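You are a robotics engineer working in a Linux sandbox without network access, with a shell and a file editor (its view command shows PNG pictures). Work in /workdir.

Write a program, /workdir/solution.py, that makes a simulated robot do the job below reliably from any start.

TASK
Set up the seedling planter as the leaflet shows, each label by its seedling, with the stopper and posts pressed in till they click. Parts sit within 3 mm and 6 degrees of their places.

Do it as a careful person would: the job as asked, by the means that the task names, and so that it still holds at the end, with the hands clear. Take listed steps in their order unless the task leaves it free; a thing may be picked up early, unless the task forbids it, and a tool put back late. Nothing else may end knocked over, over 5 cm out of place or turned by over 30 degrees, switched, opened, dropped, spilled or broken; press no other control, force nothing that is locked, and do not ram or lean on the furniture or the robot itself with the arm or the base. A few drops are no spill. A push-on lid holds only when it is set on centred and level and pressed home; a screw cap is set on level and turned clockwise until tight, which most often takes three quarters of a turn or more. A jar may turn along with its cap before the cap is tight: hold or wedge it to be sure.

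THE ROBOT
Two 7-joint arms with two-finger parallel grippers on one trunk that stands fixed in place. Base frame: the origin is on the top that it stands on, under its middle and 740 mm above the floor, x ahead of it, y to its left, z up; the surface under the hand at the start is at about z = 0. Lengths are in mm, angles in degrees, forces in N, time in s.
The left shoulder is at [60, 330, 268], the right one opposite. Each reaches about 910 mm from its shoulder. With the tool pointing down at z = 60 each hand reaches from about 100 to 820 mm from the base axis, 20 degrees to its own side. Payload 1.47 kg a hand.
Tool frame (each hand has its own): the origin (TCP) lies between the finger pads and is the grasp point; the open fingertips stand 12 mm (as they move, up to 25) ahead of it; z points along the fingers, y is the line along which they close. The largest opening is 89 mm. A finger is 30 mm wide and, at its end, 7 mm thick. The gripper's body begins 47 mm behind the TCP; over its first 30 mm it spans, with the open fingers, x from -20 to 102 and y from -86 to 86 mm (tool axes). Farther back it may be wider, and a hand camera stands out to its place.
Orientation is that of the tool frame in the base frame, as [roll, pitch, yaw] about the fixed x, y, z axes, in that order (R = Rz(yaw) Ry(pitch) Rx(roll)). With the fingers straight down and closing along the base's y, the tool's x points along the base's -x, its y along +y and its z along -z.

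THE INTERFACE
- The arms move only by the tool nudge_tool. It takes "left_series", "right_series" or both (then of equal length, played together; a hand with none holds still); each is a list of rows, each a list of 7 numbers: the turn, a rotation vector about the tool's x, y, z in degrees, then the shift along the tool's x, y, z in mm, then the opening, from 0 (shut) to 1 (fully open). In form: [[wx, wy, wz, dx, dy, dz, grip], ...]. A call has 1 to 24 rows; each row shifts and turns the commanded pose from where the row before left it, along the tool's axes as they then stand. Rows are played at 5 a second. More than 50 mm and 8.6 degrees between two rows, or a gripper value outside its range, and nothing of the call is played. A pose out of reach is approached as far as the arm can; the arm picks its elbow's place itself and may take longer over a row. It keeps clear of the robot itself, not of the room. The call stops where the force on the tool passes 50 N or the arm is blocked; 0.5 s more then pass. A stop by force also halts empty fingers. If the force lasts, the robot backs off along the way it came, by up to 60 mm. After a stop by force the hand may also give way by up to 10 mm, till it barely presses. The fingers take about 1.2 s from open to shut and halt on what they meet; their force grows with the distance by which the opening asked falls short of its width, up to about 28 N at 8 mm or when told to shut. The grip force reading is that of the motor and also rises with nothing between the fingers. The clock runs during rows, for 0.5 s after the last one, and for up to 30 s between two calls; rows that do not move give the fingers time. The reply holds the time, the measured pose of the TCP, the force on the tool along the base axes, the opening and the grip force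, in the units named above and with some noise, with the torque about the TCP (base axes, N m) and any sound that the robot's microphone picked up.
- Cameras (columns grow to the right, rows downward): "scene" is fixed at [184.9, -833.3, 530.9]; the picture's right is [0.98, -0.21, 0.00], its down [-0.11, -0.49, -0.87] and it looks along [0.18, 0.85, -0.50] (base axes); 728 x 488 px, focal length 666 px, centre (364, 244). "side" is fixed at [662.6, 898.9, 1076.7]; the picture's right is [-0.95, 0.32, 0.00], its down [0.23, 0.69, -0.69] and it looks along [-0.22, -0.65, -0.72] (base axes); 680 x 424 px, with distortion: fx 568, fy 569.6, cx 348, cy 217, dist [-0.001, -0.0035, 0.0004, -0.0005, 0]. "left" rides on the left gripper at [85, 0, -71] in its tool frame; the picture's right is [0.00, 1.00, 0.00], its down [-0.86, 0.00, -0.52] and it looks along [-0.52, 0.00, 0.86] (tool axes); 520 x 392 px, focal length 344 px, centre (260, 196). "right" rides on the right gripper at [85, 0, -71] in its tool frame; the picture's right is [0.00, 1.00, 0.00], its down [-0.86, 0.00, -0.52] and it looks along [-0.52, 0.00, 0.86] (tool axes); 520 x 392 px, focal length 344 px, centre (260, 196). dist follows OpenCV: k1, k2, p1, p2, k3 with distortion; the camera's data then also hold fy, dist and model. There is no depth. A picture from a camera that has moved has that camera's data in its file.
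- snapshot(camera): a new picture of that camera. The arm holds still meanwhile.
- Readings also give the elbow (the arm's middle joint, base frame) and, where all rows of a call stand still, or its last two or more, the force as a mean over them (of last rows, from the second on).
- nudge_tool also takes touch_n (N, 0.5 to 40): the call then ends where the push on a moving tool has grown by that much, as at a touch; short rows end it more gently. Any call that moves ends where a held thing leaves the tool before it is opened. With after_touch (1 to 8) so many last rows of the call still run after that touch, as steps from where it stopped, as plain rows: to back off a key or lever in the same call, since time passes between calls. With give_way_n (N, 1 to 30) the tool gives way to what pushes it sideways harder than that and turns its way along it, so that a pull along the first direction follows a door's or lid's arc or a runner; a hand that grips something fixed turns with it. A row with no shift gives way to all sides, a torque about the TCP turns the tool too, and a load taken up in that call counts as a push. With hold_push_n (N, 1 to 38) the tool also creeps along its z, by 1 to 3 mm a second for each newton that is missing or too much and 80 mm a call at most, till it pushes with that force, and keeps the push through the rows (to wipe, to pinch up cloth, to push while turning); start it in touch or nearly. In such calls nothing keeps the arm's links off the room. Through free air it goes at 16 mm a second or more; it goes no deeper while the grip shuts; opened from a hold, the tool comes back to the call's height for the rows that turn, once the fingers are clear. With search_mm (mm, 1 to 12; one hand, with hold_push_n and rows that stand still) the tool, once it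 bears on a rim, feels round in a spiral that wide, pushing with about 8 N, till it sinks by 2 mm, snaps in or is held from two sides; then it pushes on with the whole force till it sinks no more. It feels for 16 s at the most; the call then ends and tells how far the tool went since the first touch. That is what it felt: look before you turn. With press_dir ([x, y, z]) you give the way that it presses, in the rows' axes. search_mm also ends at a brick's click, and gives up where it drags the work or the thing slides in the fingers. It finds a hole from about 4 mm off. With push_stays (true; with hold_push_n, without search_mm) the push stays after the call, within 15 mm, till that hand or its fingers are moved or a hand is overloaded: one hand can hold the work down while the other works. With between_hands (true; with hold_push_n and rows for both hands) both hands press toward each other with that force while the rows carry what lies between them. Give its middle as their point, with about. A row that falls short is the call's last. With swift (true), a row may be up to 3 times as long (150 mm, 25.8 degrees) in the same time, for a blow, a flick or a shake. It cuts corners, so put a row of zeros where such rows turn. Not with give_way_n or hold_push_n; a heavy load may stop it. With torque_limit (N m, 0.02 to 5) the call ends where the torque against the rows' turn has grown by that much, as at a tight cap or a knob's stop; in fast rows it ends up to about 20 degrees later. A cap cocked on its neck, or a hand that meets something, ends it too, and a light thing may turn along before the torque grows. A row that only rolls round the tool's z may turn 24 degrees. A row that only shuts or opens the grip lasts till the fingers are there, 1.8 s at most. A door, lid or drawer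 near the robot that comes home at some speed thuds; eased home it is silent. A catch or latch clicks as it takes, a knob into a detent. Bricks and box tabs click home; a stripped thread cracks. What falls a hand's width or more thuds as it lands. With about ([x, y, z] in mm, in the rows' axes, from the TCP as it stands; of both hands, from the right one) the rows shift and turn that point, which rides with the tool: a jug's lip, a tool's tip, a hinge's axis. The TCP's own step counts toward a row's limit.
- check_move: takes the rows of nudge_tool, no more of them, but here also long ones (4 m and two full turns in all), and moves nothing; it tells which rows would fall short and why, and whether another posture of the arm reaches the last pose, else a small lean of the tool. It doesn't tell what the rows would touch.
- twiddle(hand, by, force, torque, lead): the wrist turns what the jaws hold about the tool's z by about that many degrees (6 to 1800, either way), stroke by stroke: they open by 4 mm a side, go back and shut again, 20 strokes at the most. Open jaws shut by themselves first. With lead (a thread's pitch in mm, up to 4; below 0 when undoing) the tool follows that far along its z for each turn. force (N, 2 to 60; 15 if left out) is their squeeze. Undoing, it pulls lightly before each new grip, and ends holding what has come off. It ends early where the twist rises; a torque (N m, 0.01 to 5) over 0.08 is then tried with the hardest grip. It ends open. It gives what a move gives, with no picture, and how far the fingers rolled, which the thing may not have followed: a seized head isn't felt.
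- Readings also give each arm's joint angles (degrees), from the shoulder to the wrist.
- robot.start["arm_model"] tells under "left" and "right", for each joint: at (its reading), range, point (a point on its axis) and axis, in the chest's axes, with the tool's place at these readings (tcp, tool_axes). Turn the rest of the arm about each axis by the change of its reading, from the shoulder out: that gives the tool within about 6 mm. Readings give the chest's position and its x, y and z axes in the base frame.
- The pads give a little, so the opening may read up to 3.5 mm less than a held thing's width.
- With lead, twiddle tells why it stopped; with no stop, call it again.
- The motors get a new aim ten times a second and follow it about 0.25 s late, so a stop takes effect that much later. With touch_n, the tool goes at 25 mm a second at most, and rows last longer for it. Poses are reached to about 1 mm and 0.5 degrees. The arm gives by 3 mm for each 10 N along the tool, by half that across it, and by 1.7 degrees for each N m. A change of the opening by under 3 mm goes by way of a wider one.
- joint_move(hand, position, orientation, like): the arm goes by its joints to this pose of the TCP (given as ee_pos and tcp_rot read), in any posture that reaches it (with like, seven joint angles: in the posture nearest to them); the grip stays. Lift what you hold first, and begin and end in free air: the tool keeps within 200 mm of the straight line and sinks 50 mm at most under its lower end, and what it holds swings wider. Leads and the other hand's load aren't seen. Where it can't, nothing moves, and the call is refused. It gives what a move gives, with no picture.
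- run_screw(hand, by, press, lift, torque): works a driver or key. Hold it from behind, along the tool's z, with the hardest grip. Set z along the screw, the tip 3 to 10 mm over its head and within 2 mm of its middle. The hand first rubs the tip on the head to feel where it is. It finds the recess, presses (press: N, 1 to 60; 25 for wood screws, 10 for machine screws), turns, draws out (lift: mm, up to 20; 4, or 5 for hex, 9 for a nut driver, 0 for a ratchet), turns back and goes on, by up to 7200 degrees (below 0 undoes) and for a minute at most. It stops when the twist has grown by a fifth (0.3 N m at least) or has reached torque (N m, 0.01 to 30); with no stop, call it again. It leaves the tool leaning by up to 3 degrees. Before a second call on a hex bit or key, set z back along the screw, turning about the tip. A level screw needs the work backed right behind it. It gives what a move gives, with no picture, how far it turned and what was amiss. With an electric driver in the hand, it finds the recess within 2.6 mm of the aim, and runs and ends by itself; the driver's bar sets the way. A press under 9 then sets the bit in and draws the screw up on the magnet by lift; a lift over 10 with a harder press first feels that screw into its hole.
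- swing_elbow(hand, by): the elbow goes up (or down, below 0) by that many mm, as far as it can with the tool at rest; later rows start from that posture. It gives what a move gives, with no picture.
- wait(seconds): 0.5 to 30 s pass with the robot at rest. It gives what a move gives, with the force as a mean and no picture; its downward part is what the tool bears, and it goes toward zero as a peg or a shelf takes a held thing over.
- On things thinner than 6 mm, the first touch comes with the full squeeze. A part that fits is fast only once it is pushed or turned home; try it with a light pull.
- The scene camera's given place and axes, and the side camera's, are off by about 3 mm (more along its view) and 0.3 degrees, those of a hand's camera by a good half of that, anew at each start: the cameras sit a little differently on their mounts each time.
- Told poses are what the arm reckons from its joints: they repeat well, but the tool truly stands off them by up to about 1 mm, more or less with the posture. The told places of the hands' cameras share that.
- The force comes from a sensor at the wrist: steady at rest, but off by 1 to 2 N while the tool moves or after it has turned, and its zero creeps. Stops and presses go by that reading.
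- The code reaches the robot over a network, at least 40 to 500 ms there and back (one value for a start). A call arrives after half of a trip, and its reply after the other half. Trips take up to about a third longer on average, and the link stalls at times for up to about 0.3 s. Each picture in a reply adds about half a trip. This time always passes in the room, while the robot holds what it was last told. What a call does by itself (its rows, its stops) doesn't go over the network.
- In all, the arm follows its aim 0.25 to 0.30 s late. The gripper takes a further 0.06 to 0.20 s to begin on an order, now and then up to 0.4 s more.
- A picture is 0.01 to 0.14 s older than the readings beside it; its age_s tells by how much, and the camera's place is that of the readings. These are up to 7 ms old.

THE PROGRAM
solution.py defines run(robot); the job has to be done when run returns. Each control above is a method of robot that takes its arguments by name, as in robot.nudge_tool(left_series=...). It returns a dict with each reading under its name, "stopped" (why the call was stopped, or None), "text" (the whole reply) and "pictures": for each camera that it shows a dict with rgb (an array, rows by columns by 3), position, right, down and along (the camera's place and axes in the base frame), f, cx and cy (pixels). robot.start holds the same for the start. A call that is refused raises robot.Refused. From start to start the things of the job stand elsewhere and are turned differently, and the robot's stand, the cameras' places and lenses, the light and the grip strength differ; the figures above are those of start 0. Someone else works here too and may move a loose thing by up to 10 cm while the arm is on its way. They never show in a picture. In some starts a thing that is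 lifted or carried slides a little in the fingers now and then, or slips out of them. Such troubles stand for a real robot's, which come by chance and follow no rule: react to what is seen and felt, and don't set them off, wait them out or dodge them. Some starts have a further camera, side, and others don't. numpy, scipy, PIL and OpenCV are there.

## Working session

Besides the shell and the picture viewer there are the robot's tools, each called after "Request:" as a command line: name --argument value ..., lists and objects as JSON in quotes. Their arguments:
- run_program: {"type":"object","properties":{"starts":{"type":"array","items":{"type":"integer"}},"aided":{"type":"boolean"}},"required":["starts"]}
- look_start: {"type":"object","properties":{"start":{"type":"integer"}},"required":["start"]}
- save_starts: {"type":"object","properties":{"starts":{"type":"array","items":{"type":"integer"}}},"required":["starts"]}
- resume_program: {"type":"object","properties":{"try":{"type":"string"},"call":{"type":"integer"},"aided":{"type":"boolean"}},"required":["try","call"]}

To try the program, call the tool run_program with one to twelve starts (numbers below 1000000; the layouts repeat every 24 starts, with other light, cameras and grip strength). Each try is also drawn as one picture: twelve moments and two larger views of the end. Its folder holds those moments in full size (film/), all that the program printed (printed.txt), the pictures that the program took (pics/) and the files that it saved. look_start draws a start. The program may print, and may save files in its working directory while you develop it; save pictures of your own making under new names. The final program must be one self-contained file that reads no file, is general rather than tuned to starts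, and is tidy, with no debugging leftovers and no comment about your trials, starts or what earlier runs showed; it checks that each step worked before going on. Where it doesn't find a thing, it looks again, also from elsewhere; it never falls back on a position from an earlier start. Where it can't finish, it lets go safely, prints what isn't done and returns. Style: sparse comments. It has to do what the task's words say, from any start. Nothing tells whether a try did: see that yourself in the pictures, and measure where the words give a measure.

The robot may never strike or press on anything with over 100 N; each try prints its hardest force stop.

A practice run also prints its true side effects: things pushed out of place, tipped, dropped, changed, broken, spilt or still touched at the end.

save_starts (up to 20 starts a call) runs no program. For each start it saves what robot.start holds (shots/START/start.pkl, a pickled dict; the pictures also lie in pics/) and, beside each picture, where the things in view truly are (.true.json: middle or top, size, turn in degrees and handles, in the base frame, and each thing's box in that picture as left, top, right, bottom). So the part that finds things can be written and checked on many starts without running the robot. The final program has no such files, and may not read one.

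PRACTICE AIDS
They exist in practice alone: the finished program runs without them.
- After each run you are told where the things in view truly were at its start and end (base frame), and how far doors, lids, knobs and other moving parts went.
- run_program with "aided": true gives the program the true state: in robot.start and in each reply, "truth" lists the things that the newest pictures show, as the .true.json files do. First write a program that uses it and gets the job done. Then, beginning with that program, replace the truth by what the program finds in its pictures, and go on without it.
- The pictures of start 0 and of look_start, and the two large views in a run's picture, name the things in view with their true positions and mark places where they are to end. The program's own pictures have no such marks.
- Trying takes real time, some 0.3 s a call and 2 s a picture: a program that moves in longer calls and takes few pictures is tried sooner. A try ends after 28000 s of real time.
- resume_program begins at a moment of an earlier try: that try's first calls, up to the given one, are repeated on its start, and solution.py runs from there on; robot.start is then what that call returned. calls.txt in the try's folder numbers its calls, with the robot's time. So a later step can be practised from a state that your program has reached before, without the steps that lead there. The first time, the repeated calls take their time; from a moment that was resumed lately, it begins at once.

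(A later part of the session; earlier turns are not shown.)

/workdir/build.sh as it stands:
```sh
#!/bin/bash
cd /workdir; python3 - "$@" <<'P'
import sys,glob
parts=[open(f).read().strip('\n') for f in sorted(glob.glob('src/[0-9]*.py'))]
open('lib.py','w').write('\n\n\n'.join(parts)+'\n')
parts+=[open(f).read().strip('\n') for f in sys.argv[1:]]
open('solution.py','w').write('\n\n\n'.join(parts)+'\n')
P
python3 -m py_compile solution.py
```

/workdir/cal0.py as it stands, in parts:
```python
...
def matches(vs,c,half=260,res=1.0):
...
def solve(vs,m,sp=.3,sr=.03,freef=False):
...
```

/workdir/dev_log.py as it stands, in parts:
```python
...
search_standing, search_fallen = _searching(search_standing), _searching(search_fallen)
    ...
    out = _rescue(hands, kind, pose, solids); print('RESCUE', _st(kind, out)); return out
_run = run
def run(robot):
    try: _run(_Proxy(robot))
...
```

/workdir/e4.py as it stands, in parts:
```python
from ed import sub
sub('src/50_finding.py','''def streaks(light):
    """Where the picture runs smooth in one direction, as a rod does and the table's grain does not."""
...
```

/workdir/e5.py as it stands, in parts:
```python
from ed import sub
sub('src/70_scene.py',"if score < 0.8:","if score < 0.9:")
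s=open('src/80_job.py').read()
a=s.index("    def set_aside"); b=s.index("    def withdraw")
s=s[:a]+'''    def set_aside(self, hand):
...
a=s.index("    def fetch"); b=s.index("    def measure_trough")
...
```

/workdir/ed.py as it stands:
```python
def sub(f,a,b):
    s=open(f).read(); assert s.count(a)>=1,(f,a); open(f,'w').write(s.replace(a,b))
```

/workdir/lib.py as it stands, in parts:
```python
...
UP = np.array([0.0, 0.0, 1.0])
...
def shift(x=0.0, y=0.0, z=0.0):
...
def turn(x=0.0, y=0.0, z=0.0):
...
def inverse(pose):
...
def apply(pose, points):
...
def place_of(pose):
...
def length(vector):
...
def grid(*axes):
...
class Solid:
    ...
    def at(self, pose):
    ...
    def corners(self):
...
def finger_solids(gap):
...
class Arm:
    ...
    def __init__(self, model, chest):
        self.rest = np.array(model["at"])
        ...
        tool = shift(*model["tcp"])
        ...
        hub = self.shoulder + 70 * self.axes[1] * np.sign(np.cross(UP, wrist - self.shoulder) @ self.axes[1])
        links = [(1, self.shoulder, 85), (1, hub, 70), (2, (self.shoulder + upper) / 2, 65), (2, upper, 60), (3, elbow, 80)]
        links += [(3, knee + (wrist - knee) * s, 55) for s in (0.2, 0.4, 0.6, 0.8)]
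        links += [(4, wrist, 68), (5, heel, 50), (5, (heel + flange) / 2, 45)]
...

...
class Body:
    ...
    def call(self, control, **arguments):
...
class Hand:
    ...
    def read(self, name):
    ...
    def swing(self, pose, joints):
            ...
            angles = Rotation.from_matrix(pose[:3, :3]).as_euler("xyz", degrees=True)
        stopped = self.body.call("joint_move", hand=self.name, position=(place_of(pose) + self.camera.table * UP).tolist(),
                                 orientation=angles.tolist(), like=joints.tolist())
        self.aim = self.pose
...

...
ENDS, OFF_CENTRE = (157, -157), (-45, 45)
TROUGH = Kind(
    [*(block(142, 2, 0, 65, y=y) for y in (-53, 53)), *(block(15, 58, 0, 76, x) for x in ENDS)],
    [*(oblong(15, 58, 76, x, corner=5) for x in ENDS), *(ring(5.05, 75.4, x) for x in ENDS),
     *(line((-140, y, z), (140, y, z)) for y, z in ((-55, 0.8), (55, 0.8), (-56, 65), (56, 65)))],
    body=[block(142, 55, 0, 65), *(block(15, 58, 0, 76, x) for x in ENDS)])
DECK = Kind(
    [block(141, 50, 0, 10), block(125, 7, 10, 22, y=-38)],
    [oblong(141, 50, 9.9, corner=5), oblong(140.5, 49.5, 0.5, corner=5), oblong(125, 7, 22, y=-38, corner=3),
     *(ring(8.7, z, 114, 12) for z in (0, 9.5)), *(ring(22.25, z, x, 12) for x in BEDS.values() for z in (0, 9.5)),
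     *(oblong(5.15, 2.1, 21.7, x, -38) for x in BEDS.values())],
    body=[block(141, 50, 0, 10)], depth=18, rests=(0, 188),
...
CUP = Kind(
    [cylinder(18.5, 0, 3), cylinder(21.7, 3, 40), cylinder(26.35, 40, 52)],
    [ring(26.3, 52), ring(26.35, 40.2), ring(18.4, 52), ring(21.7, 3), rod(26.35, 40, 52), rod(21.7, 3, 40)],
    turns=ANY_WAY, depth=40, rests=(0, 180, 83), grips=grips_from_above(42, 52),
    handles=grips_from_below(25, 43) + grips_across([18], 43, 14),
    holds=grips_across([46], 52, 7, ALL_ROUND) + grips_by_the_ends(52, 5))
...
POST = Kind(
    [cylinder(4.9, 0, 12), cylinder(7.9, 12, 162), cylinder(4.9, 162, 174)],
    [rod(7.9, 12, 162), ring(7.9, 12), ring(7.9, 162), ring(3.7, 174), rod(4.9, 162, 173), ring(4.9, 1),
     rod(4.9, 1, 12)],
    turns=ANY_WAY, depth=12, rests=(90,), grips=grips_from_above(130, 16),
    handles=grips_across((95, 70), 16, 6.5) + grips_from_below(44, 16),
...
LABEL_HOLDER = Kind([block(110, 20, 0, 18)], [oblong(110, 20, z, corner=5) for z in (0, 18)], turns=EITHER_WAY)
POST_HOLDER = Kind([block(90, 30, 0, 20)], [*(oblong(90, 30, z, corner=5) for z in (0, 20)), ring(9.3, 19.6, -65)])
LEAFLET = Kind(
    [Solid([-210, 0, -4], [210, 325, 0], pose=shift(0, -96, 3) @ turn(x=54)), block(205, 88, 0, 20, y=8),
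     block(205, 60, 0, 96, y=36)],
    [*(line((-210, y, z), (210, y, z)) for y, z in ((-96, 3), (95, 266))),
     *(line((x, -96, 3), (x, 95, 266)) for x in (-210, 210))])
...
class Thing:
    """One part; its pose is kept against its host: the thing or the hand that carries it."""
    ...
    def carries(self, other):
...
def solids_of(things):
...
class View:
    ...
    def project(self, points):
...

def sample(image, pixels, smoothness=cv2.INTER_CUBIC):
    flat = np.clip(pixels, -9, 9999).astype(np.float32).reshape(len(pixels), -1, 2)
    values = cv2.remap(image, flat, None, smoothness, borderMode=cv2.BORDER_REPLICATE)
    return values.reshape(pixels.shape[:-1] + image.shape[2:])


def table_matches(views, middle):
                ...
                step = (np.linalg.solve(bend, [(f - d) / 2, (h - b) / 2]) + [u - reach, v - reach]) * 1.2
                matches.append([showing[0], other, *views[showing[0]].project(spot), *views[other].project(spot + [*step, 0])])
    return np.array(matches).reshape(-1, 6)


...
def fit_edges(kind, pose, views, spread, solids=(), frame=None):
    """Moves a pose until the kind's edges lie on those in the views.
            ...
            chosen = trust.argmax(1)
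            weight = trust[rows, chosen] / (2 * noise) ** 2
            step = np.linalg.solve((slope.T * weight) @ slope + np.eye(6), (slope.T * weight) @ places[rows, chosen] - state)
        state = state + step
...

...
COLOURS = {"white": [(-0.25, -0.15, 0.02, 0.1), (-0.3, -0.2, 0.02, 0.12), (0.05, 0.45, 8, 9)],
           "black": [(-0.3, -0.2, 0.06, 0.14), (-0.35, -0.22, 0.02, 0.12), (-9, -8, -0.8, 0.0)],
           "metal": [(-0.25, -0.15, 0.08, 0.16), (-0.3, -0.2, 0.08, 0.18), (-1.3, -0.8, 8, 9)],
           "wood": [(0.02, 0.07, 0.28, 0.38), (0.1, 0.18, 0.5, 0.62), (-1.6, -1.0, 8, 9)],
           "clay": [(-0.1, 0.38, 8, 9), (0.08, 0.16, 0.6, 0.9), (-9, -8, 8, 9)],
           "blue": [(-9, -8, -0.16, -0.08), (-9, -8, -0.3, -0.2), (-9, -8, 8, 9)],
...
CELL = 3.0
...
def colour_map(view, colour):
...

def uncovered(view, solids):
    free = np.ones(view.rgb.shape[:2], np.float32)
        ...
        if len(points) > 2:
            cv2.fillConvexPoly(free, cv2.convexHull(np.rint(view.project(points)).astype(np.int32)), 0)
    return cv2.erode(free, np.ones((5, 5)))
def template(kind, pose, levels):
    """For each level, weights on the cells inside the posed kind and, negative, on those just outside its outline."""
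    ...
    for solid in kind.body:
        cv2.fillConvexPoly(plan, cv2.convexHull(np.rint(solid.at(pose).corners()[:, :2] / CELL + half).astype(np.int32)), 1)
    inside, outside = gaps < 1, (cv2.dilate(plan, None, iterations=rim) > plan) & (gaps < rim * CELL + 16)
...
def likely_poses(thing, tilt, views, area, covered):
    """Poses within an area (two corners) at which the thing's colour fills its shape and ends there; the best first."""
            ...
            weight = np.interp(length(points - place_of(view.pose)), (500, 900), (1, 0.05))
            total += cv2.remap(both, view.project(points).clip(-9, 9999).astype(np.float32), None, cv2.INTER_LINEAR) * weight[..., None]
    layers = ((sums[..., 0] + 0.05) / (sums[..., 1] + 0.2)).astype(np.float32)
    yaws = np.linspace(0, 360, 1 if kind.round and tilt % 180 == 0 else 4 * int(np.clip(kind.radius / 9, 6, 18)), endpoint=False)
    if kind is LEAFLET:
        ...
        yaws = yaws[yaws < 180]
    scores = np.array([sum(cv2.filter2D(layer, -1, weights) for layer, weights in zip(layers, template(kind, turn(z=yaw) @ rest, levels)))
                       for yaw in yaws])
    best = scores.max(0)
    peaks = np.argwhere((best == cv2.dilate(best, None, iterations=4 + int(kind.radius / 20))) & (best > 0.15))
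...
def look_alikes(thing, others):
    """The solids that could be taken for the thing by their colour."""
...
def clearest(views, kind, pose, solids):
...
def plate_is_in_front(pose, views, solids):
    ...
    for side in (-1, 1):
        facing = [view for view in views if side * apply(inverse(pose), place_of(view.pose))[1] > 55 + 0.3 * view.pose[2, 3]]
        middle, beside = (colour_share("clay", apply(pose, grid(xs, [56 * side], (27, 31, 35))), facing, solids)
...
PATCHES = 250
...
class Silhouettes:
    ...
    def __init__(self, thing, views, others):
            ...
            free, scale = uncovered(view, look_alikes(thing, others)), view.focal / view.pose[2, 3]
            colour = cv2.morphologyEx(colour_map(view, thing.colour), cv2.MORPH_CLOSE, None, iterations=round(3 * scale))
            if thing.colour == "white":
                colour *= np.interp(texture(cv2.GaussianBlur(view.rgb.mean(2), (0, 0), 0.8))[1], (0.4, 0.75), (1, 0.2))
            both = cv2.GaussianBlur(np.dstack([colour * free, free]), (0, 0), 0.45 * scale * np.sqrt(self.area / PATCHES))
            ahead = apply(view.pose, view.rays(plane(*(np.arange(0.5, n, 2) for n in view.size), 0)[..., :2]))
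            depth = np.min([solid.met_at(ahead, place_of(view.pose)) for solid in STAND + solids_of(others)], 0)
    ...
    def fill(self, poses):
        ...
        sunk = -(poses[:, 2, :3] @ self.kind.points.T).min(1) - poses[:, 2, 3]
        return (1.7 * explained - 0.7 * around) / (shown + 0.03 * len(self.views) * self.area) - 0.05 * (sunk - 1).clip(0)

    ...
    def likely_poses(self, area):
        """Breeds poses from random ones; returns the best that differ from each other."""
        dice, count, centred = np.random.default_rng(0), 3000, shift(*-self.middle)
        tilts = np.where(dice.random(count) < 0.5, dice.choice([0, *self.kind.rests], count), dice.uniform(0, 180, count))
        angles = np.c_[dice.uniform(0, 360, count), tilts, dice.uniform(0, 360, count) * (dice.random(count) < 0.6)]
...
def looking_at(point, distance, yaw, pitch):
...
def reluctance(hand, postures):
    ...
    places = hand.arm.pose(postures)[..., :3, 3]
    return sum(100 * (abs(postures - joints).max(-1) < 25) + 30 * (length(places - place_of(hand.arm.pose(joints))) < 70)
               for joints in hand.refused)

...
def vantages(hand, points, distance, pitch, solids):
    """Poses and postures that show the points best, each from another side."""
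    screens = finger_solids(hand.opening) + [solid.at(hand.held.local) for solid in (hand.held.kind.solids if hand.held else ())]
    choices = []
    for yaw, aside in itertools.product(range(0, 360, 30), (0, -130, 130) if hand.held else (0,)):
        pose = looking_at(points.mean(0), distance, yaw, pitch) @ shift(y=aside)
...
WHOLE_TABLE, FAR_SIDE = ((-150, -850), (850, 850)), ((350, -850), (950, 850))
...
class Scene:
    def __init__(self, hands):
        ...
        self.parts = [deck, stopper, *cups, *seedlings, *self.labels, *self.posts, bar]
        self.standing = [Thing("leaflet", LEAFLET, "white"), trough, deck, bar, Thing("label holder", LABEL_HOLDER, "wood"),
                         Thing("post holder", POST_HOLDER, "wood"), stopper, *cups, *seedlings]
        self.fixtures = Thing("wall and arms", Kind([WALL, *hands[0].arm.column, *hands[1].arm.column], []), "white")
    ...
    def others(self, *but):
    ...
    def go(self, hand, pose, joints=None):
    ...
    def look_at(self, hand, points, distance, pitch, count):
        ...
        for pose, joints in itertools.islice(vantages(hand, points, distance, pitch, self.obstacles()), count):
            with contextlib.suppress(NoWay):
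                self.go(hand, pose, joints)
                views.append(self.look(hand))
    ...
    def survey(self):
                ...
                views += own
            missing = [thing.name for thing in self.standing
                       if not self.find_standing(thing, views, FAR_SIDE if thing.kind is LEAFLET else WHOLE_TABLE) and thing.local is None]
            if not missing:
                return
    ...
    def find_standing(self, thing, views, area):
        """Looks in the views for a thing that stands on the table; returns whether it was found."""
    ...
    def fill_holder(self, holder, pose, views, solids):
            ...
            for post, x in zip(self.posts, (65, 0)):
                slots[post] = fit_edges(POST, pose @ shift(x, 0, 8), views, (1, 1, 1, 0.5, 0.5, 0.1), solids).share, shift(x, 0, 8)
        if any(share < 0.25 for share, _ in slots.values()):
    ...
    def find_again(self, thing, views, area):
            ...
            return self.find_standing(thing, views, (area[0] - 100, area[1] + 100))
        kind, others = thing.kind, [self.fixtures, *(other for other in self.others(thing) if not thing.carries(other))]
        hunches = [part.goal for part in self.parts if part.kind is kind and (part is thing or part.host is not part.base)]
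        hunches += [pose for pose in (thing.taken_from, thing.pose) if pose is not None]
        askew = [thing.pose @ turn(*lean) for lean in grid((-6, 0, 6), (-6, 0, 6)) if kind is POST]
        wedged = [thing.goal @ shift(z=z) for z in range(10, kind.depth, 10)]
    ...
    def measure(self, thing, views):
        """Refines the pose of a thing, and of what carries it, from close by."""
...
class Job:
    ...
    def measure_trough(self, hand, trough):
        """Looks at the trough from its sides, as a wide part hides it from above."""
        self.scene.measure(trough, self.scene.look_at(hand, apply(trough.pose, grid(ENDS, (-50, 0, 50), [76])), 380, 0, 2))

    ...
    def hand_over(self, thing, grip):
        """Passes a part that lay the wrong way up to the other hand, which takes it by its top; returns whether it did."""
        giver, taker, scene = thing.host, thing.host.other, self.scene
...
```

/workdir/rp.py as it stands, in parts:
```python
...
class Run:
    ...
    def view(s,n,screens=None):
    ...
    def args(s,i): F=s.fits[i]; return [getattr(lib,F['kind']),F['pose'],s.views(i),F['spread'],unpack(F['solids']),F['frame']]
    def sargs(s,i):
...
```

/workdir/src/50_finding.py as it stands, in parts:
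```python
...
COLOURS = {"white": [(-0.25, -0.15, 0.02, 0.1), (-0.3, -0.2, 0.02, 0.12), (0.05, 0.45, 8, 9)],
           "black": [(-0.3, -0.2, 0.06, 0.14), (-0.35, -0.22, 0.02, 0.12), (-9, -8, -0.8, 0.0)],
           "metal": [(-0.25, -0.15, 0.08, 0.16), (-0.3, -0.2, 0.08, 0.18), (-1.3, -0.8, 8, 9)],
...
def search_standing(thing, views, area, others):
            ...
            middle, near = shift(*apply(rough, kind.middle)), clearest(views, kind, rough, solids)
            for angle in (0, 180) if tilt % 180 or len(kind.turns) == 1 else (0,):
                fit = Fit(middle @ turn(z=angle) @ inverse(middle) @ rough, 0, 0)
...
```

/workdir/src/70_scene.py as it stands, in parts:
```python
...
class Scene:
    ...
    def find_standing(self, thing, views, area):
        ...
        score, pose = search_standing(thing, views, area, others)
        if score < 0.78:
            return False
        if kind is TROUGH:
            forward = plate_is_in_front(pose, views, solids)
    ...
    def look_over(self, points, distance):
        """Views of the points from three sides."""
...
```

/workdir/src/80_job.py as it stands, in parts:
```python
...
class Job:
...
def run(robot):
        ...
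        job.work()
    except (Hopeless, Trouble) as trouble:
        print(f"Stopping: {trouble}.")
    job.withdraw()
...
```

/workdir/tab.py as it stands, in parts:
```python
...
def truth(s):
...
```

View /workdir/v/a.png

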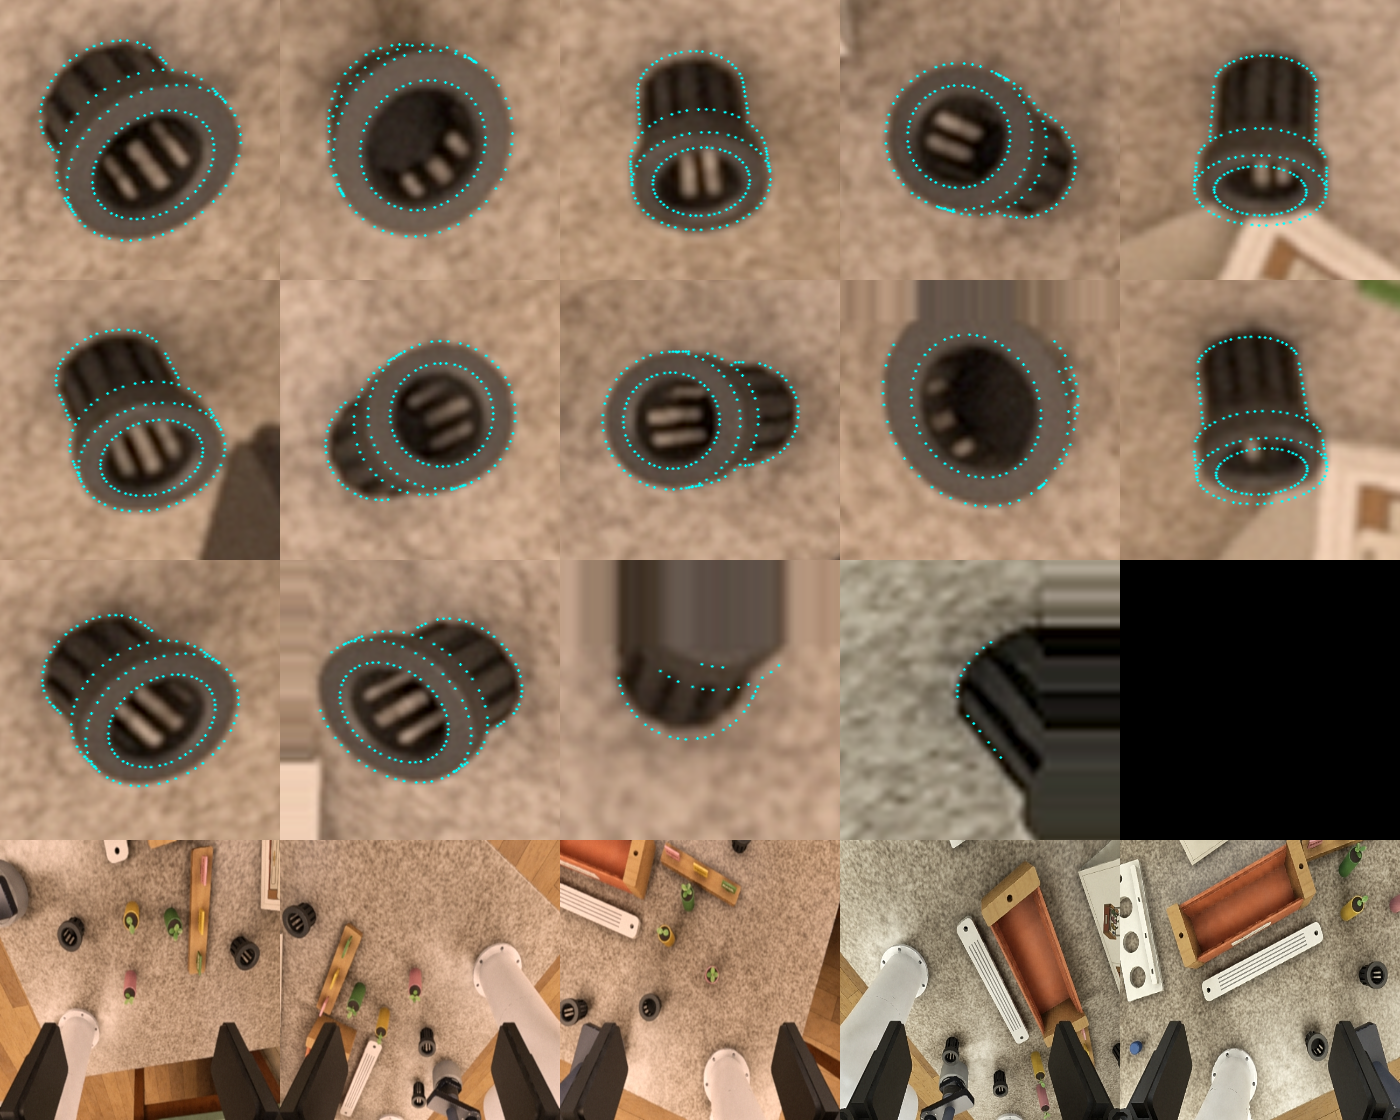

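```bash
cd /workdir && cat > t_x.py <<'E'
from rp import *
for run,i in (('019_start137',11),('019_start137',10),('019_start138',11),('016_start97',11),('019_start131',9),('019_start137',14),('016_start96',14),('019_start137',4),('019_start137',13)):
    R=Run(run); a=R.sargs(i); p=R.fits[i]['out'][1]; S=solids_of(a[3]); k=a[0].kind; V=clearest(a[1],k,p,S); X=[]
    for v in V:
        m=np.zeros(v.rgb.shape[:2],np.uint8); cv2.fillConvexPoly(m,cv2.convexHull(np.rint(v.project(np.vstack([s.at(p).corners() for s in k.body]))).astype(np.int32)),1); m=cv2.erode(m,None,iterations=2)>0
        light = np.log(cv2.GaussianBlur(v.rgb, (0, 0), 0.8) / (v.camera.tint * v.grey[1]) + 0.04)[m]
        X.append(np.c_[light[:,0]-light[:,1],light[:,1]-light[:,2],light.max(1)])
    print(run,a[0].colour,V[0].camera.tint.round(2),*np.percentile(np.vstack(X),(10,30,50,70,90),axis=0).T.round(2))
E
./py t_x.py
```

```text
019_start137 black [1.26 1.   0.79] [-0.03 -0.01  0.02  0.05  0.12] [-0.06 -0.03  0.01  0.07  0.15] [-1.8  -1.42 -1.09 -0.81 -0.67]
019_start137 black [1.26 1.   0.79] [-0.04 -0.03 -0.    0.04  0.08] [-0.07 -0.05 -0.01  0.03  0.1 ] [-1.73 -1.42 -1.07 -0.64 -0.37]
019_start138 black [1.1  1.   0.87] [-0.06 -0.05 -0.03 -0.    0.04] [-0.11 -0.09 -0.07 -0.02  0.04] [-1.82 -1.31 -0.91 -0.69 -0.4 ]
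016_start97 black [1.09 1.   0.88] [-0.07 -0.06 -0.05 -0.02  0.01] [-0.11 -0.09 -0.06 -0.02  0.05] [-1.87 -1.38 -0.89 -0.48 -0.24]
019_start131 black [1.07 1.   0.9 ] [-0.06 -0.05 -0.04 -0.03 -0.  ] [-0.09 -0.07 -0.05 -0.03  0.01] [-1.9  -1.43 -0.97 -0.49 -0.39]
019_start137 squash [1.09 1.   0.82] [-0.17  0.08  0.12  0.14  0.16] [0.06 0.36 0.59 0.77 0.82] [-0.99 -0.59 -0.16  0.01  0.15]
016_start96 squash [1.09 1.   0.85] [-0.19  0.05  0.08  0.11  0.13] [0.05 0.32 0.54 0.72 0.76] [-0.66 -0.26 -0.03  0.1   0.25]
019_start137 wood [1.26 1.   0.79] [0.09 0.13 0.16 0.19 0.24] [0.21 0.27 0.3  0.35 0.49] [-0.43 -0.17 -0.05  0.04  0.11]
019_start137 radish [1.26 1.   0.79] [-0.23  0.13  0.26  0.31  0.33] [-0.13 -0.12 -0.1   0.03  0.37] [-0.82 -0.31 -0.13 -0.03  0.08]
```

```bash
cd /workdir && cat > t_x.py <<'E'
from rp import *
import sys
VAR=[COLOURS['black'],[(-0.3, -0.2, 0.12, 0.22), (-0.35, -0.22, 0.12, 0.25), (-9, -8, -0.8, 0.0)],[(-0.3, -0.2, 0.12, 0.22), (-0.35, -0.22, 0.12, 0.25), (-9, -8, -0.75, -0.25)],[(-0.3, -0.2, 0.09, 0.18), (-0.35, -0.22, 0.07, 0.2), (-9, -8, -0.7, -0.2)]]
for d in sorted(glob.glob('runs/01[6-9]_*'))[int(sys.argv[1])::2]:
    try: R=Run(d.split('/')[1])
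    except Exception as e: continue
    a=R.sargs(9); T=np.array([R.fits[i]['out'][1][:2,3] for i in (9,10,11)]); out=[]
    for V in VAR:
        COLOURS['black']=V; L=likely_poses(a[0],0,a[1],a[2],look_alikes(a[0],a[3]))
        tr=[max([f for f,q in L if length(q[:2,3]-t)<20]+[0]) for t in T]; fa=max([f for f,q in L if length(q[:2,3]-T).min()>20]+[0])
        out+=[min(tr),fa]
    print(d[5:],*['%.2f'%x for x in out],flush=True)
E
(./py t_x.py 0 > o0.txt & ./py t_x.py 1 > o1.txt; wait); cat o0.txt o1.txt | sort -k2 | head -8; cat o0.txt o1.txt | awk '{for(i=2;i<=NF;i++){s[i]+=$i; if($i>m[i])m[i]=$i}}END{for(i=2;i<=NF;i++)printf "%.2f/%.2f ",s[i]/NR,m[i]}'
```

```text
019_start137 0.22 0.18 0.38 0.24 0.44 0.20 0.43 0.19
018_start121 0.33 0.29 0.38 0.32 0.39 0.25 0.36 0.28
017_start109 0.34 0.16 0.41 0.17 0.44 0.00 0.43 0.16
019_start134 0.34 0.21 0.37 0.22 0.44 0.18 0.42 0.16
017_start112 0.34 0.21 0.43 0.27 0.44 0.23 0.42 0.22
018_start124 0.35 0.21 0.39 0.24 0.46 0.18 0.44 0.18
017_start110 0.35 0.22 0.35 0.22 0.42 0.21 0.41 0.20
017_start114 0.36 0.18 0.38 0.20 0.48 0.20 0.45 0.22
0.39/0.45 0.20/0.31 0.41/0.48 0.23/0.33 0.46/0.53 0.19/0.32 0.45/0.50 0.19/0.28 
```

```bash
cd /workdir && cat > e.py <<'E'
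from ed import sub
sub('src/50_finding.py','''[(-0.3, -0.2, 0.06, 0.14), (-0.35, -0.22, 0.02, 0.12), (-9, -8, -0.8, 0.0)]''','''[(-0.3, -0.2, 0.12, 0.22), (-0.35, -0.22, 0.12, 0.25), (-9, -8, -0.7, -0.2)]''')
sub('src/50_finding.py','''if tilt % 180 or len(kind.turns) == 1 else''','''if tilt % 180 or kind in (DECK, POST_HOLDER) else''')
sub('src/70_scene.py','''        if score < 0.78:
            return False
        if kind is TROUGH:''','''        if 0.5 < score < 0.78 and thing.local is None:
            views = self.look_over(apply(pose, kind.points), 330 + 0.7 * kind.radius) + views
            score, pose = search_standing(thing, views, area, others)
        if score < 0.78:
            return False
        if kind is TROUGH:''')
E
python3 e.py && ./build.sh dev_log.py; cat > t_x.py <<'E'
from rp import *
for d in sorted(glob.glob('runs/01[4-9]_*')):
    try: R=Run(d.split('/')[1])
    except Exception as e: continue
    for i,F in enumerate(R.fits):
        if F['who']!='search_fallen' or not F.get('more') or F['kind']!='CUP': continue
        a=R.sargs(i); s,p=search_fallen(*a); T=[t['centre'] for v in a[1] for t in v.truth or () if t['name'].endswith(F['name'])] or [[0,0,999]]
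        print(d[5:],i,'old %.2f %.0f'%(F['out'][0],length(apply(F['out'][1],CUP.middle)-T).min()),'new %.2f %.0f'%(s,length(apply(p,CUP.middle)-T).min()),flush=True)
E
./py t_x.py
```

```text
016_start103 46 old 1.66 1 new 1.71 1
016_start103 47 old 1.67 1 new 1.69 1
016_start104 48 old 1.67 1 new 1.67 1
016_start104 49 old 1.72 1 new 1.73 1
017_start108 68 old 1.61 1 new 1.58 1
017_start108 69 old 1.64 0 new 1.61 0
017_start110 157 old 1.56 1 new 1.74 1
017_start110 158 old 1.66 1 new 1.83 1
017_start111 80 old 1.42 1 new 1.42 1
017_start111 81 old 1.48 1 new 1.48 1
017_start115 69 old 1.68 0 new 1.72 0
017_start115 70 old 1.74 0 new 1.81 0
017_start116 63 old 1.58 1 new 1.82 1
017_start116 64 old 1.68 1 new 1.93 1
017_start117 37 old 1.47 1 new 1.39 1
017_start117 38 old 1.48 1 new 1.48 1
017_start117 47 old 0.49 159 new 0.63 153
017_start117 61 old 1.46 1 new 1.41 1
017_start117 62 old 1.55 1 new 1.54 0
017_start117 71 old 0.69 62 new 1.07 2
017_start117 72 old 1.65 1 new 1.87 1
017_start117 101 old 1.62 1 new 1.81 1
017_start117 102 old 1.67 0 new 1.92 1
017_start117 131 old 1.36 1 new 1.33 1
017_start117 132 old 1.41 1 new 1.38 1
017_start117 153 old 1.43 1 new 1.67 1
017_start117 154 old 1.55 1 new 1.79 1
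018_start120 88 old 1.60 1 new 1.81 1
018_start120 89 old 1.69 0 new 1.89 0
```

```bash
cd /workdir && cat > t_sv.py <<'E'
from rp import *
import sys
for d in sorted(glob.glob('runs/'+sys.argv[2]))[int(sys.argv[1])::2]:
    try: R=Run(d.split('/')[1])
    except Exception as e: continue
    out=[]; V=None
    for i,F in enumerate(R.fits[:15]):
        if F['who']!='search_standing' or F['kind'] not in sys.argv[3:]: continue
        a=R.sargs(i); s,p=search_standing(*a); k=a[0].kind
        out.append('%s %.2f>%.2f'%(F['kind'][:2],F['out'][0],s)+(' MOVED' if length(apply(p,k.middle)-apply(F['out'][1],k.middle))>2 and k is not CUP else ''))
    print(d[5:],*out,flush=True)
E
(./py t_sv.py 0 '01[6-9]_*' LEAFLET TROUGH CUP > o0.txt & ./py t_sv.py 1 '01[6-9]_*' LEAFLET TROUGH CUP > o1.txt; wait); cat o0.txt o1.txt | sort
```

```text
016_start100 LE 1.00>1.00 TR 1.36>1.36 CU 1.17>1.29 CU 1.13>1.29 CU 1.05>1.18
016_start101 LE 0.98>0.98 TR 1.44>1.43 CU 1.25>1.35 CU 1.17>1.22 CU 1.05>1.06
016_start102 LE 1.15>1.15 TR 1.48>1.48 CU 1.36>1.40 CU 1.34>1.39 CU 1.23>1.28
016_start103 LE 1.01>1.01 TR 1.37>1.37 CU 1.26>1.32 CU 1.22>1.32 CU 1.22>1.29
016_start104 LE 1.06>1.06 TR 1.47>1.47 CU 1.33>1.40 CU 1.31>1.40 CU 1.27>1.36
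016_start105 LE 1.30>1.11 MOVED TR 1.32>1.32 CU 1.27>1.37 CU 1.23>1.30 CU 1.08>1.17
016_start106 LE 1.04>1.04 TR 1.30>1.30 CU 1.15>1.26 CU 1.15>1.21 CU 1.02>1.07
016_start107 LE 1.02>1.02 TR 1.40>1.40 CU 1.21>1.30 CU 1.18>1.26 CU 1.11>1.21
016_start96 LE 0.97>0.97 TR 1.42>1.42 CU 1.09>1.25 CU 1.01>1.13 CU 0.98>1.13
016_start97 LE 1.15>1.15 TR 1.39>1.39 CU 1.17>1.22 CU 1.14>1.23 CU 0.95>0.98
016_start98 LE 0.92>0.92 TR 1.51>1.51 CU 1.29>1.33 CU 1.29>1.33 CU 1.20>1.33
016_start99 LE 1.15>1.15 TR 1.42>1.42 CU 1.14>1.21 CU 1.01>1.06 CU 0.96>0.97
017_start108 LE 1.11>1.11 TR 1.48>1.48 CU 1.16>1.25 CU 1.15>1.22 CU 1.04>1.12
017_start109 LE 0.90>0.90 TR 1.41>1.41 CU 1.12>1.23 CU 1.07>1.19 CU 1.05>1.15
017_start110 LE 1.16>1.16 TR 1.38>1.38 CU 1.38>1.41 CU 1.27>1.32 CU 1.19>1.25
017_start111 LE 1.22>1.22 TR 1.43>1.43 CU 1.27>1.37 CU 1.14>1.22 CU 1.12>1.18
017_start112 LE 1.11>1.11 TR 1.42>1.42 CU 1.23>1.27 CU 1.12>1.24 CU 1.11>1.21
017_start114 LE 0.97>0.97 TR 1.30>1.30 CU 1.12>1.19 CU 1.09>1.18 CU 0.98>1.08
017_start115 LE 0.99>0.99 TR 1.46>1.46 CU 1.34>1.40 CU 1.32>1.40 CU 1.28>1.30
017_start116 LE 1.01>1.01 TR 1.52>1.52 CU 1.31>1.37 CU 1.29>1.37 CU 1.20>1.28
017_start117 LE 1.15>1.15 TR 1.50>1.50 CU 1.27>1.30 CU 1.27>1.30 CU 1.15>1.23
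017_start118 LE 1.09>1.09 TR 1.41>1.41 CU 1.36>1.48 CU 1.30>1.37 CU 1.22>1.31
017_start119 LE 1.13>1.13 TR 1.46>1.46 CU 1.37>1.42 CU 1.30>1.39 CU 1.26>1.28
018_start120 LE 1.07>1.07 TR 1.43>1.43 CU 1.22>1.30 CU 1.18>1.27 CU 1.18>1.24
018_start121 LE 1.10>1.10 TR 1.42>1.42 CU 1.23>1.33 CU 1.20>1.27 CU 1.10>1.15
018_start122 LE 0.92>0.92 TR 1.36>1.36 CU 1.31>1.34 CU 1.24>1.26 CU 1.15>1.24
018_start123 LE 1.21>1.21 TR 1.53>1.53 CU 1.34>1.42 CU 1.28>1.31 CU 1.17>1.21
018_start124 LE 1.09>1.09 TR 1.42>1.42 CU 1.18>1.29 CU 1.17>1.29 CU 1.12>1.22
018_start125 LE 1.03>1.03 TR 1.49>1.49 CU 1.36>1.45 CU 1.35>1.39 CU 1.29>1.30
018_start126 LE 1.13>1.13 TR 1.51>1.51 CU 1.29>1.36 CU 1.22>1.27 CU 1.06>1.14
018_start127 LE 0.94>0.94 TR 1.51>1.51 CU 1.33>1.39 CU 1.29>1.37 CU 1.28>1.30
018_start128 LE 1.01>1.01 TR 1.47>1.47 CU 0.98>1.10 CU 0.97>1.08 CU 0.96>1.07
018_start129 LE 1.13>1.13 TR 1.38>1.38 CU 1.33>1.45 CU 1.31>1.39 CU 1.19>1.32
019_start130 LE 1.08>1.08 TR 1.37>1.37 CU 1.21>1.29 CU 1.20>1.29 CU 1.19>1.20
019_start131 LE 1.08>1.08 TR 1.38>1.38 CU 1.24>1.32 CU 1.21>1.29 CU 1.05>1.17
019_start132 LE 1.15>1.15 TR 1.45>1.45 CU 1.26>1.31 CU 1.19>1.27 CU 1.18>1.25
019_start133 LE 0.87>0.87 TR 1.47>1.47 CU 1.22>1.28 CU 1.21>1.28 CU 1.20>1.28
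019_start134 LE 1.08>1.08 TR 1.47>1.46 CU 1.37>1.43 CU 1.20>1.30 CU 1.11>1.20
019_start135 LE 1.19>1.19 TR 1.50>1.50 CU 1.40>1.48 CU 1.31>1.35 CU 1.26>1.29
019_start136 LE 1.04>1.04 TR 1.41>1.41 CU 1.37>1.40 CU 1.27>1.35 CU 1.26>1.35
019_start137 LE 0.99>0.99 TR 1.50>1.50 CU 1.14>1.22 CU 1.01>1.17 CU 0.72>0.99
019_start138 LE 1.02>1.02 TR 1.31>1.30 CU 1.05>1.10 CU 1.00>1.09 CU 0.94>1.02
019_start139 LE 0.97>0.97 TR 1.36>1.36 CU 1.26>1.33 CU 1.24>1.33 CU 1.16>1.20
```

```bash
cd /workdir && cat > t_x.py <<'E'
import glob,re,collections,tab
S=collections.defaultdict(list)
for f in sorted(glob.glob('/workdir/runs/01[6-9]*/printed.txt')):
    for l in open(f):
        if l.startswith('SEARCH 0 '): S[int(f.split('start')[1].split('/')[0])%24].append(' '.join(l.split(']',1)[1].replace('.',' ').replace('[',' ').split()[2:7]).replace('133 ]','')); break
for k in sorted(S): print(k,S[k],[(t['centre'][:2],t['yaw']) for t in tab.truth(k) if t['name']=='leaflet'])
E
./py t_x.py; awk 'length>120 {print FILENAME":"FNR": "length}' src/*.py
```

```text
0 ['688 -22  -87', '690 -23  -87'] [([689.0, -20.0], -87.0)]
1 ['622 132 134 ] -86', '624 122  -86'] []
2 ['681 1 134 ] -94', '680 1  -94'] []
3 ['672 230 134 ] -98', '672 230 134 ] -98'] []
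4 ['671 10  -77', '669 10  -77'] []
5 ['698 53  -86', '697 53  -86'] []
6 ['675 213  -99', '675 212 134 ] -99'] []
7 ['679 177 134 ] -85', '678 178  -85'] []
8 ['706 37 132 ] -93', '706 37  -93'] []
9 ['674 -95  100', '703 -90  -86'] []
10 ['694 143  -91', '695 143 132 ] -92'] []
11 ['640 20  -88', '640 19  -88'] []
12 ['623 159 134 ] -95', '623 160 134 ] -95'] []
13 ['644 -102  -96', '644 -114  -97'] [([643.0, -118.0], -97.0)]
14 ['649 -201  -86', '649 -200 134 ] -86'] []
15 ['688 244  -85', '688 243  -85'] []
16 ['708 163  -89', '709 162  -89'] []
17 ['643 85 132 ] -83', '644 87  -83'] []
18 ['696 17  -85', '695 15  -85'] [([695.0, 12.0], -85.0)]
19 ['593 -93 134 ] -100', '591 -92  -100'] [([593.0, -90.0], -100.0)]
20 ['658 289  -91'] []
21 ['636 -227 134 ] -83'] [([635.0, -227.0], -83.0)]
22 ['628 -182 134 ] -100'] [([628.0, -185.0], -100.0)]
23 ['666 -163 134 ] -90'] [([666.0, -163.0], -90.0)]
src/10_kinematics.py:60: 124
src/20_motion.py:191: 123
src/40_seeing.py:86: 127
src/40_seeing.py:176: 125
src/50_finding.py:54: 124
src/50_finding.py:72: 136
src/50_finding.py:74: 129
src/50_finding.py:79: 138
src/50_finding.py:134: 125
src/55_fallen.py:34: 121
src/55_fallen.py:37: 122
src/55_fallen.py:61: 122
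src/55_fallen.py:78: 122
src/60_planning.py:61: 121
src/60_planning.py:150: 129
src/70_scene.py:22: 124
src/70_scene.py:68: 130
src/70_scene.py:81: 139
src/70_scene.py:119: 131
src/70_scene.py:160: 123
src/80_job.py:77: 123
src/80_job.py:109: 123
```

```bash
cd /workdir && cat > e.py <<'E'
from ed import sub
K,M,S,F,L,P,C,J=('src/'+n+'.py' for n in '10_kinematics 20_motion 40_seeing 50_finding 55_fallen 60_planning 70_scene 80_job'.split())
sub(K,'''(2, upper, 60), (3, elbow, 80)]
        links += [(3, knee + (wrist - knee) * s, 55) for s in (0.2, 0.4, 0.6, 0.8)]''','''(2, upper, 60)]
        links += [(3, elbow, 80), *((3, knee + (wrist - knee) * s, 55) for s in (0.2, 0.4, 0.6, 0.8))]''')
sub(M,'''        stopped = self.body.call("joint_move", hand=self.name, position=(place_of(pose) + self.camera.table * UP).tolist(),
                                 orientation=angles.tolist(), like=joints.tolist())''','''        position = place_of(pose) + self.camera.table * UP
        stopped = self.body.call("joint_move", hand=self.name, position=position.tolist(),
                                 orientation=angles.tolist(), like=joints.tolist())''')
sub(S,'''                matches.append([showing[0], other, *views[showing[0]].project(spot), *views[other].project(spot + [*step, 0])])''','''                pixels = *views[showing[0]].project(spot), *views[other].project(spot + [*step, 0])
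                matches.append([showing[0], other, *pixels])''')
sub(S,'''            weight = trust[rows, chosen] / (2 * noise) ** 2
            step = np.linalg.solve((slope.T * weight) @ slope + np.eye(6), (slope.T * weight) @ places[rows, chosen] - state)''','''            weighted = slope.T * trust[rows, chosen] / (2 * noise) ** 2
            step = np.linalg.solve(weighted @ slope + np.eye(6), weighted @ places[rows, chosen] - state)''')
sub(F,'''        cv2.fillConvexPoly(plan, cv2.convexHull(np.rint(solid.at(pose).corners()[:, :2] / CELL + half).astype(np.int32)), 1)''','''        paint(plan, solid.at(pose).corners()[:, :2] / CELL + half, 1)''')
sub(F,'''            cv2.fillConvexPoly(free, cv2.convexHull(np.rint(view.project(points)).astype(np.int32)), 0)''','''            paint(free, view.project(points), 0)''')
sub(F,'''def uncovered(''','''def paint(image, pixels, value):
    cv2.fillConvexPoly(image, cv2.convexHull(np.rint(pixels).astype(np.int32)), value)


def uncovered(''')
sub(F,'''            total += cv2.remap(both, view.project(points).clip(-9, 9999).astype(np.float32), None, cv2.INTER_LINEAR) * weight[..., None]''','''            pixels = view.project(points).clip(-9, 9999).astype(np.float32)
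            total += cv2.remap(both, pixels, None, cv2.INTER_LINEAR) * weight[..., None]''')
sub(F,'''    yaws = np.linspace(0, 360, 1 if kind.round and tilt % 180 == 0 else 4 * int(np.clip(kind.radius / 9, 6, 18)), endpoint=False)''','''    count = 1 if kind.round and tilt % 180 == 0 else 4 * int(np.clip(kind.radius / 9, 6, 18))
    yaws = np.linspace(0, 360, count, endpoint=False)''')
sub(F,'''    scores = np.array([sum(cv2.filter2D(layer, -1, weights) for layer, weights in zip(layers, template(kind, turn(z=yaw) @ rest, levels)))
''','''    scores = np.array([sum(cv2.filter2D(layer, -1, weights)
                           for layer, weights in zip(layers, template(kind, turn(z=yaw) @ rest, levels)))
''')
sub(F,'''        facing = [view for view in views if side * apply(inverse(pose), place_of(view.pose))[1] > 55 + 0.3 * view.pose[2, 3]]''','''        facing = [view for view in views if side * (inverse(pose) @ view.pose)[1, 3] > 55 + 0.3 * view.pose[2, 3]]''')
sub(S,'''def sample(image, pixels, smoothness=cv2.INTER_CUBIC):''','''def sample(image, pixels):''')
sub(S,'''flat, None, smoothness,''','''flat, None, cv2.INTER_CUBIC,''')
sub(L,'''            colour = cv2.morphologyEx(colour_map(view, thing.colour), cv2.MORPH_CLOSE, None, iterations=round(3 * scale))
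''','''            colour = colour_map(view, thing.colour)
            colour = cv2.morphologyEx(colour, cv2.MORPH_CLOSE, None, iterations=round(3 * scale))
''')
sub(L,'''            both = cv2.GaussianBlur(np.dstack([colour * free, free]), (0, 0), 0.45 * scale * np.sqrt(self.area / PATCHES))
''','''            blur = 0.45 * scale * np.sqrt(self.area / PATCHES)
            both = cv2.GaussianBlur(np.dstack([colour * free, free]), (0, 0), blur)
''')
sub(L,'''        return (1.7 * explained - 0.7 * around) / (shown + 0.03 * len(self.views) * self.area) - 0.05 * (sunk - 1).clip(0)''','''        filled = (1.7 * explained - 0.7 * around) / (shown + 0.03 * len(self.views) * self.area)
        return filled - 0.05 * (sunk - 1).clip(0)''')
sub(L,'''        tilts = np.where(dice.random(count) < 0.5, dice.choice([0, *self.kind.rests], count), dice.uniform(0, 180, count))''','''        lying = dice.random(count) < 0.5
        tilts = np.where(lying, dice.choice([0, *self.kind.rests], count), dice.uniform(0, 180, count))''')
sub(P,'''    return sum(100 * (abs(postures - joints).max(-1) < 25) + 30 * (length(places - place_of(hand.arm.pose(joints))) < 70)
               for joints in hand.refused)''','''    return sum(100 * (abs(postures - joints).max(-1) < 25)
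               + 30 * (length(places - place_of(hand.arm.pose(joints))) < 70) for joints in hand.refused)''')
sub(P,'''    screens = finger_solids(hand.opening) + [solid.at(hand.held.local) for solid in (hand.held.kind.solids if hand.held else ())]
    choices = []
''','''    screens, choices = finger_solids(hand.opening), []
    if hand.held:
        screens += [solid.at(hand.held.local) for solid in hand.held.kind.solids]
''')
sub(C,'''        self.standing = [Thing("leaflet", LEAFLET, "white"), trough, deck, bar, Thing("label holder", LABEL_HOLDER, "wood"),
                         Thing("post holder", POST_HOLDER, "wood"), stopper, *cups, *seedlings]''','''        holders = Thing("label holder", LABEL_HOLDER, "wood"), Thing("post holder", POST_HOLDER, "wood")
        self.standing = [Thing("leaflet", LEAFLET, "white"), trough, deck, bar, *holders, stopper, *cups, *seedlings]''')
sub(C,'''            with contextlib.suppress(NoWay):
                self.go(hand, looking_at([x - 50 * lap, (y + 30 * lap) * hand.side, 0], 520, (yaw + 35 * lap) * hand.side, pitch))''','''            spot = x - 50 * lap, (y + 30 * lap) * hand.side, 0
            with contextlib.suppress(NoWay):
                self.go(hand, looking_at(spot, 520, (yaw + 35 * lap) * hand.side, pitch))''')
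sub(C,'''            missing = [thing.name for thing in self.standing
                       if not self.find_standing(thing, views, FAR_SIDE if thing.kind is LEAFLET else WHOLE_TABLE) and thing.local is None]
''','''            for thing in self.standing:
                self.find_standing(thing, views, FAR_SIDE if thing.kind is LEAFLET else WHOLE_TABLE)
            missing = [thing.name for thing in self.standing if thing.local is None]
''')
sub(C,'''                slots[post] = fit_edges(POST, pose @ shift(x, 0, 8), views, (1, 1, 1, 0.5, 0.5, 0.1), solids).share, shift(x, 0, 8)''','''                fit = fit_edges(POST, pose @ shift(x, 0, 8), views, (1, 1, 1, 0.5, 0.5, 0.1), solids)
                slots[post] = fit.share, shift(x, 0, 8)''')
sub(C,'''        kind, others = thing.kind, [self.fixtures, *(other for other in self.others(thing) if not thing.carries(other))]
        hunches = [part.goal for part in self.parts if part.kind is kind and (part is thing or part.host is not part.base)]
''','''        kind, others = thing.kind, [self.fixtures, *(other for other in self.others(thing) if not thing.carries(other))]
        hunches = [part.goal for part in self.parts
                   if part.kind is kind and (part is thing or part.host is not part.base)]
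''')
sub(J,'''        self.scene.measure(trough, self.scene.look_at(hand, apply(trough.pose, grid(ENDS, (-50, 0, 50), [76])), 380, 0, 2))''','''        ends = apply(trough.pose, grid(ENDS, (-50, 0, 50), [76]))
        self.scene.measure(trough, self.scene.look_at(hand, ends, 380, 0, 2))''')
sub(J,'''"""Passes a part that lay the wrong way up to the other hand, which takes it by its top; returns whether it did."""''','''"""Passes a part to the other hand, which takes it by its top; returns whether it did."""''')
E
python3 e.py && ./build.sh dev_log.py && awk 'length>120 {print FILENAME":"FNR": "length}' src/*.py; cat > unused.py <<'E'
import ast,re,collections
s=open('lib.py').read(); t=ast.parse(s); C=collections.Counter(re.findall(r'\w+',s))
for n in ast.walk(t):
    if isinstance(n,(ast.FunctionDef,ast.ClassDef)) and C[n.name]<2: print('unused def',n.name)
    if isinstance(n,ast.alias) and C[n.asname or n.name]<2: print('unused import',n.name)
    if isinstance(n,ast.Attribute) and isinstance(n.ctx,ast.Store) and not any(isinstance(m,ast.Attribute) and m.attr==n.attr and isinstance(m.ctx,ast.Load) for m in ast.walk(t)): print('unused attr',n.attr)
    if isinstance(n,(ast.FunctionDef,ast.Module)):
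        st={m.id for m in ast.walk(n) if isinstance(m,ast.Name) and isinstance(m.ctx,ast.Store)}|({a.arg for a in n.args.args} if hasattr(n,'args') else set())
        ld={m.id for m in ast.walk(n) if isinstance(m,ast.Name) and isinstance(m.ctx,ast.Load)}
        if st-ld-{'_'}: print(getattr(n,'name','module'),st-ld-{'_'})
E
python3 unused.py; ./py t_sv.py 0 '019_start13[01]' LEAFLET TROUGH CUP DECK; ./py t_fall.py 019_start138 148
```

```text
module {'total'}
likely_poses {'total'}
unused def run
fill {'total'}
ease_in {'self'}
press_home {'self'}
019_start130 LE 1.08>1.08 TR 1.37>1.37 DE 1.35>1.35 CU 1.21>1.29 CU 1.20>1.29 CU 1.19>1.20
148 squash label 1.06 [366.8 -70.3  87.7] -89 1 3s
```

```bash
cd /workdir && cat > e.py <<'E'
from ed import sub
sub('src/80_job.py','''    except (Hopeless, Trouble) as trouble:
        print(f"Stopping''','''    except Exception as trouble:
        print(f"Stopping''')
sub('dev_log.py','''_run = run
''','''_work = Job.work
def _work2(self):
    try: _work(self)
    except (Hopeless, Trouble): raise
    except Exception: print('EXC', traceback.format_exc()); raise
Job.work = _work2
_run = run
''')
E
python3 e.py && ./build.sh dev_log.py && cp -r src src_bak9
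```

```text
(no output)
```

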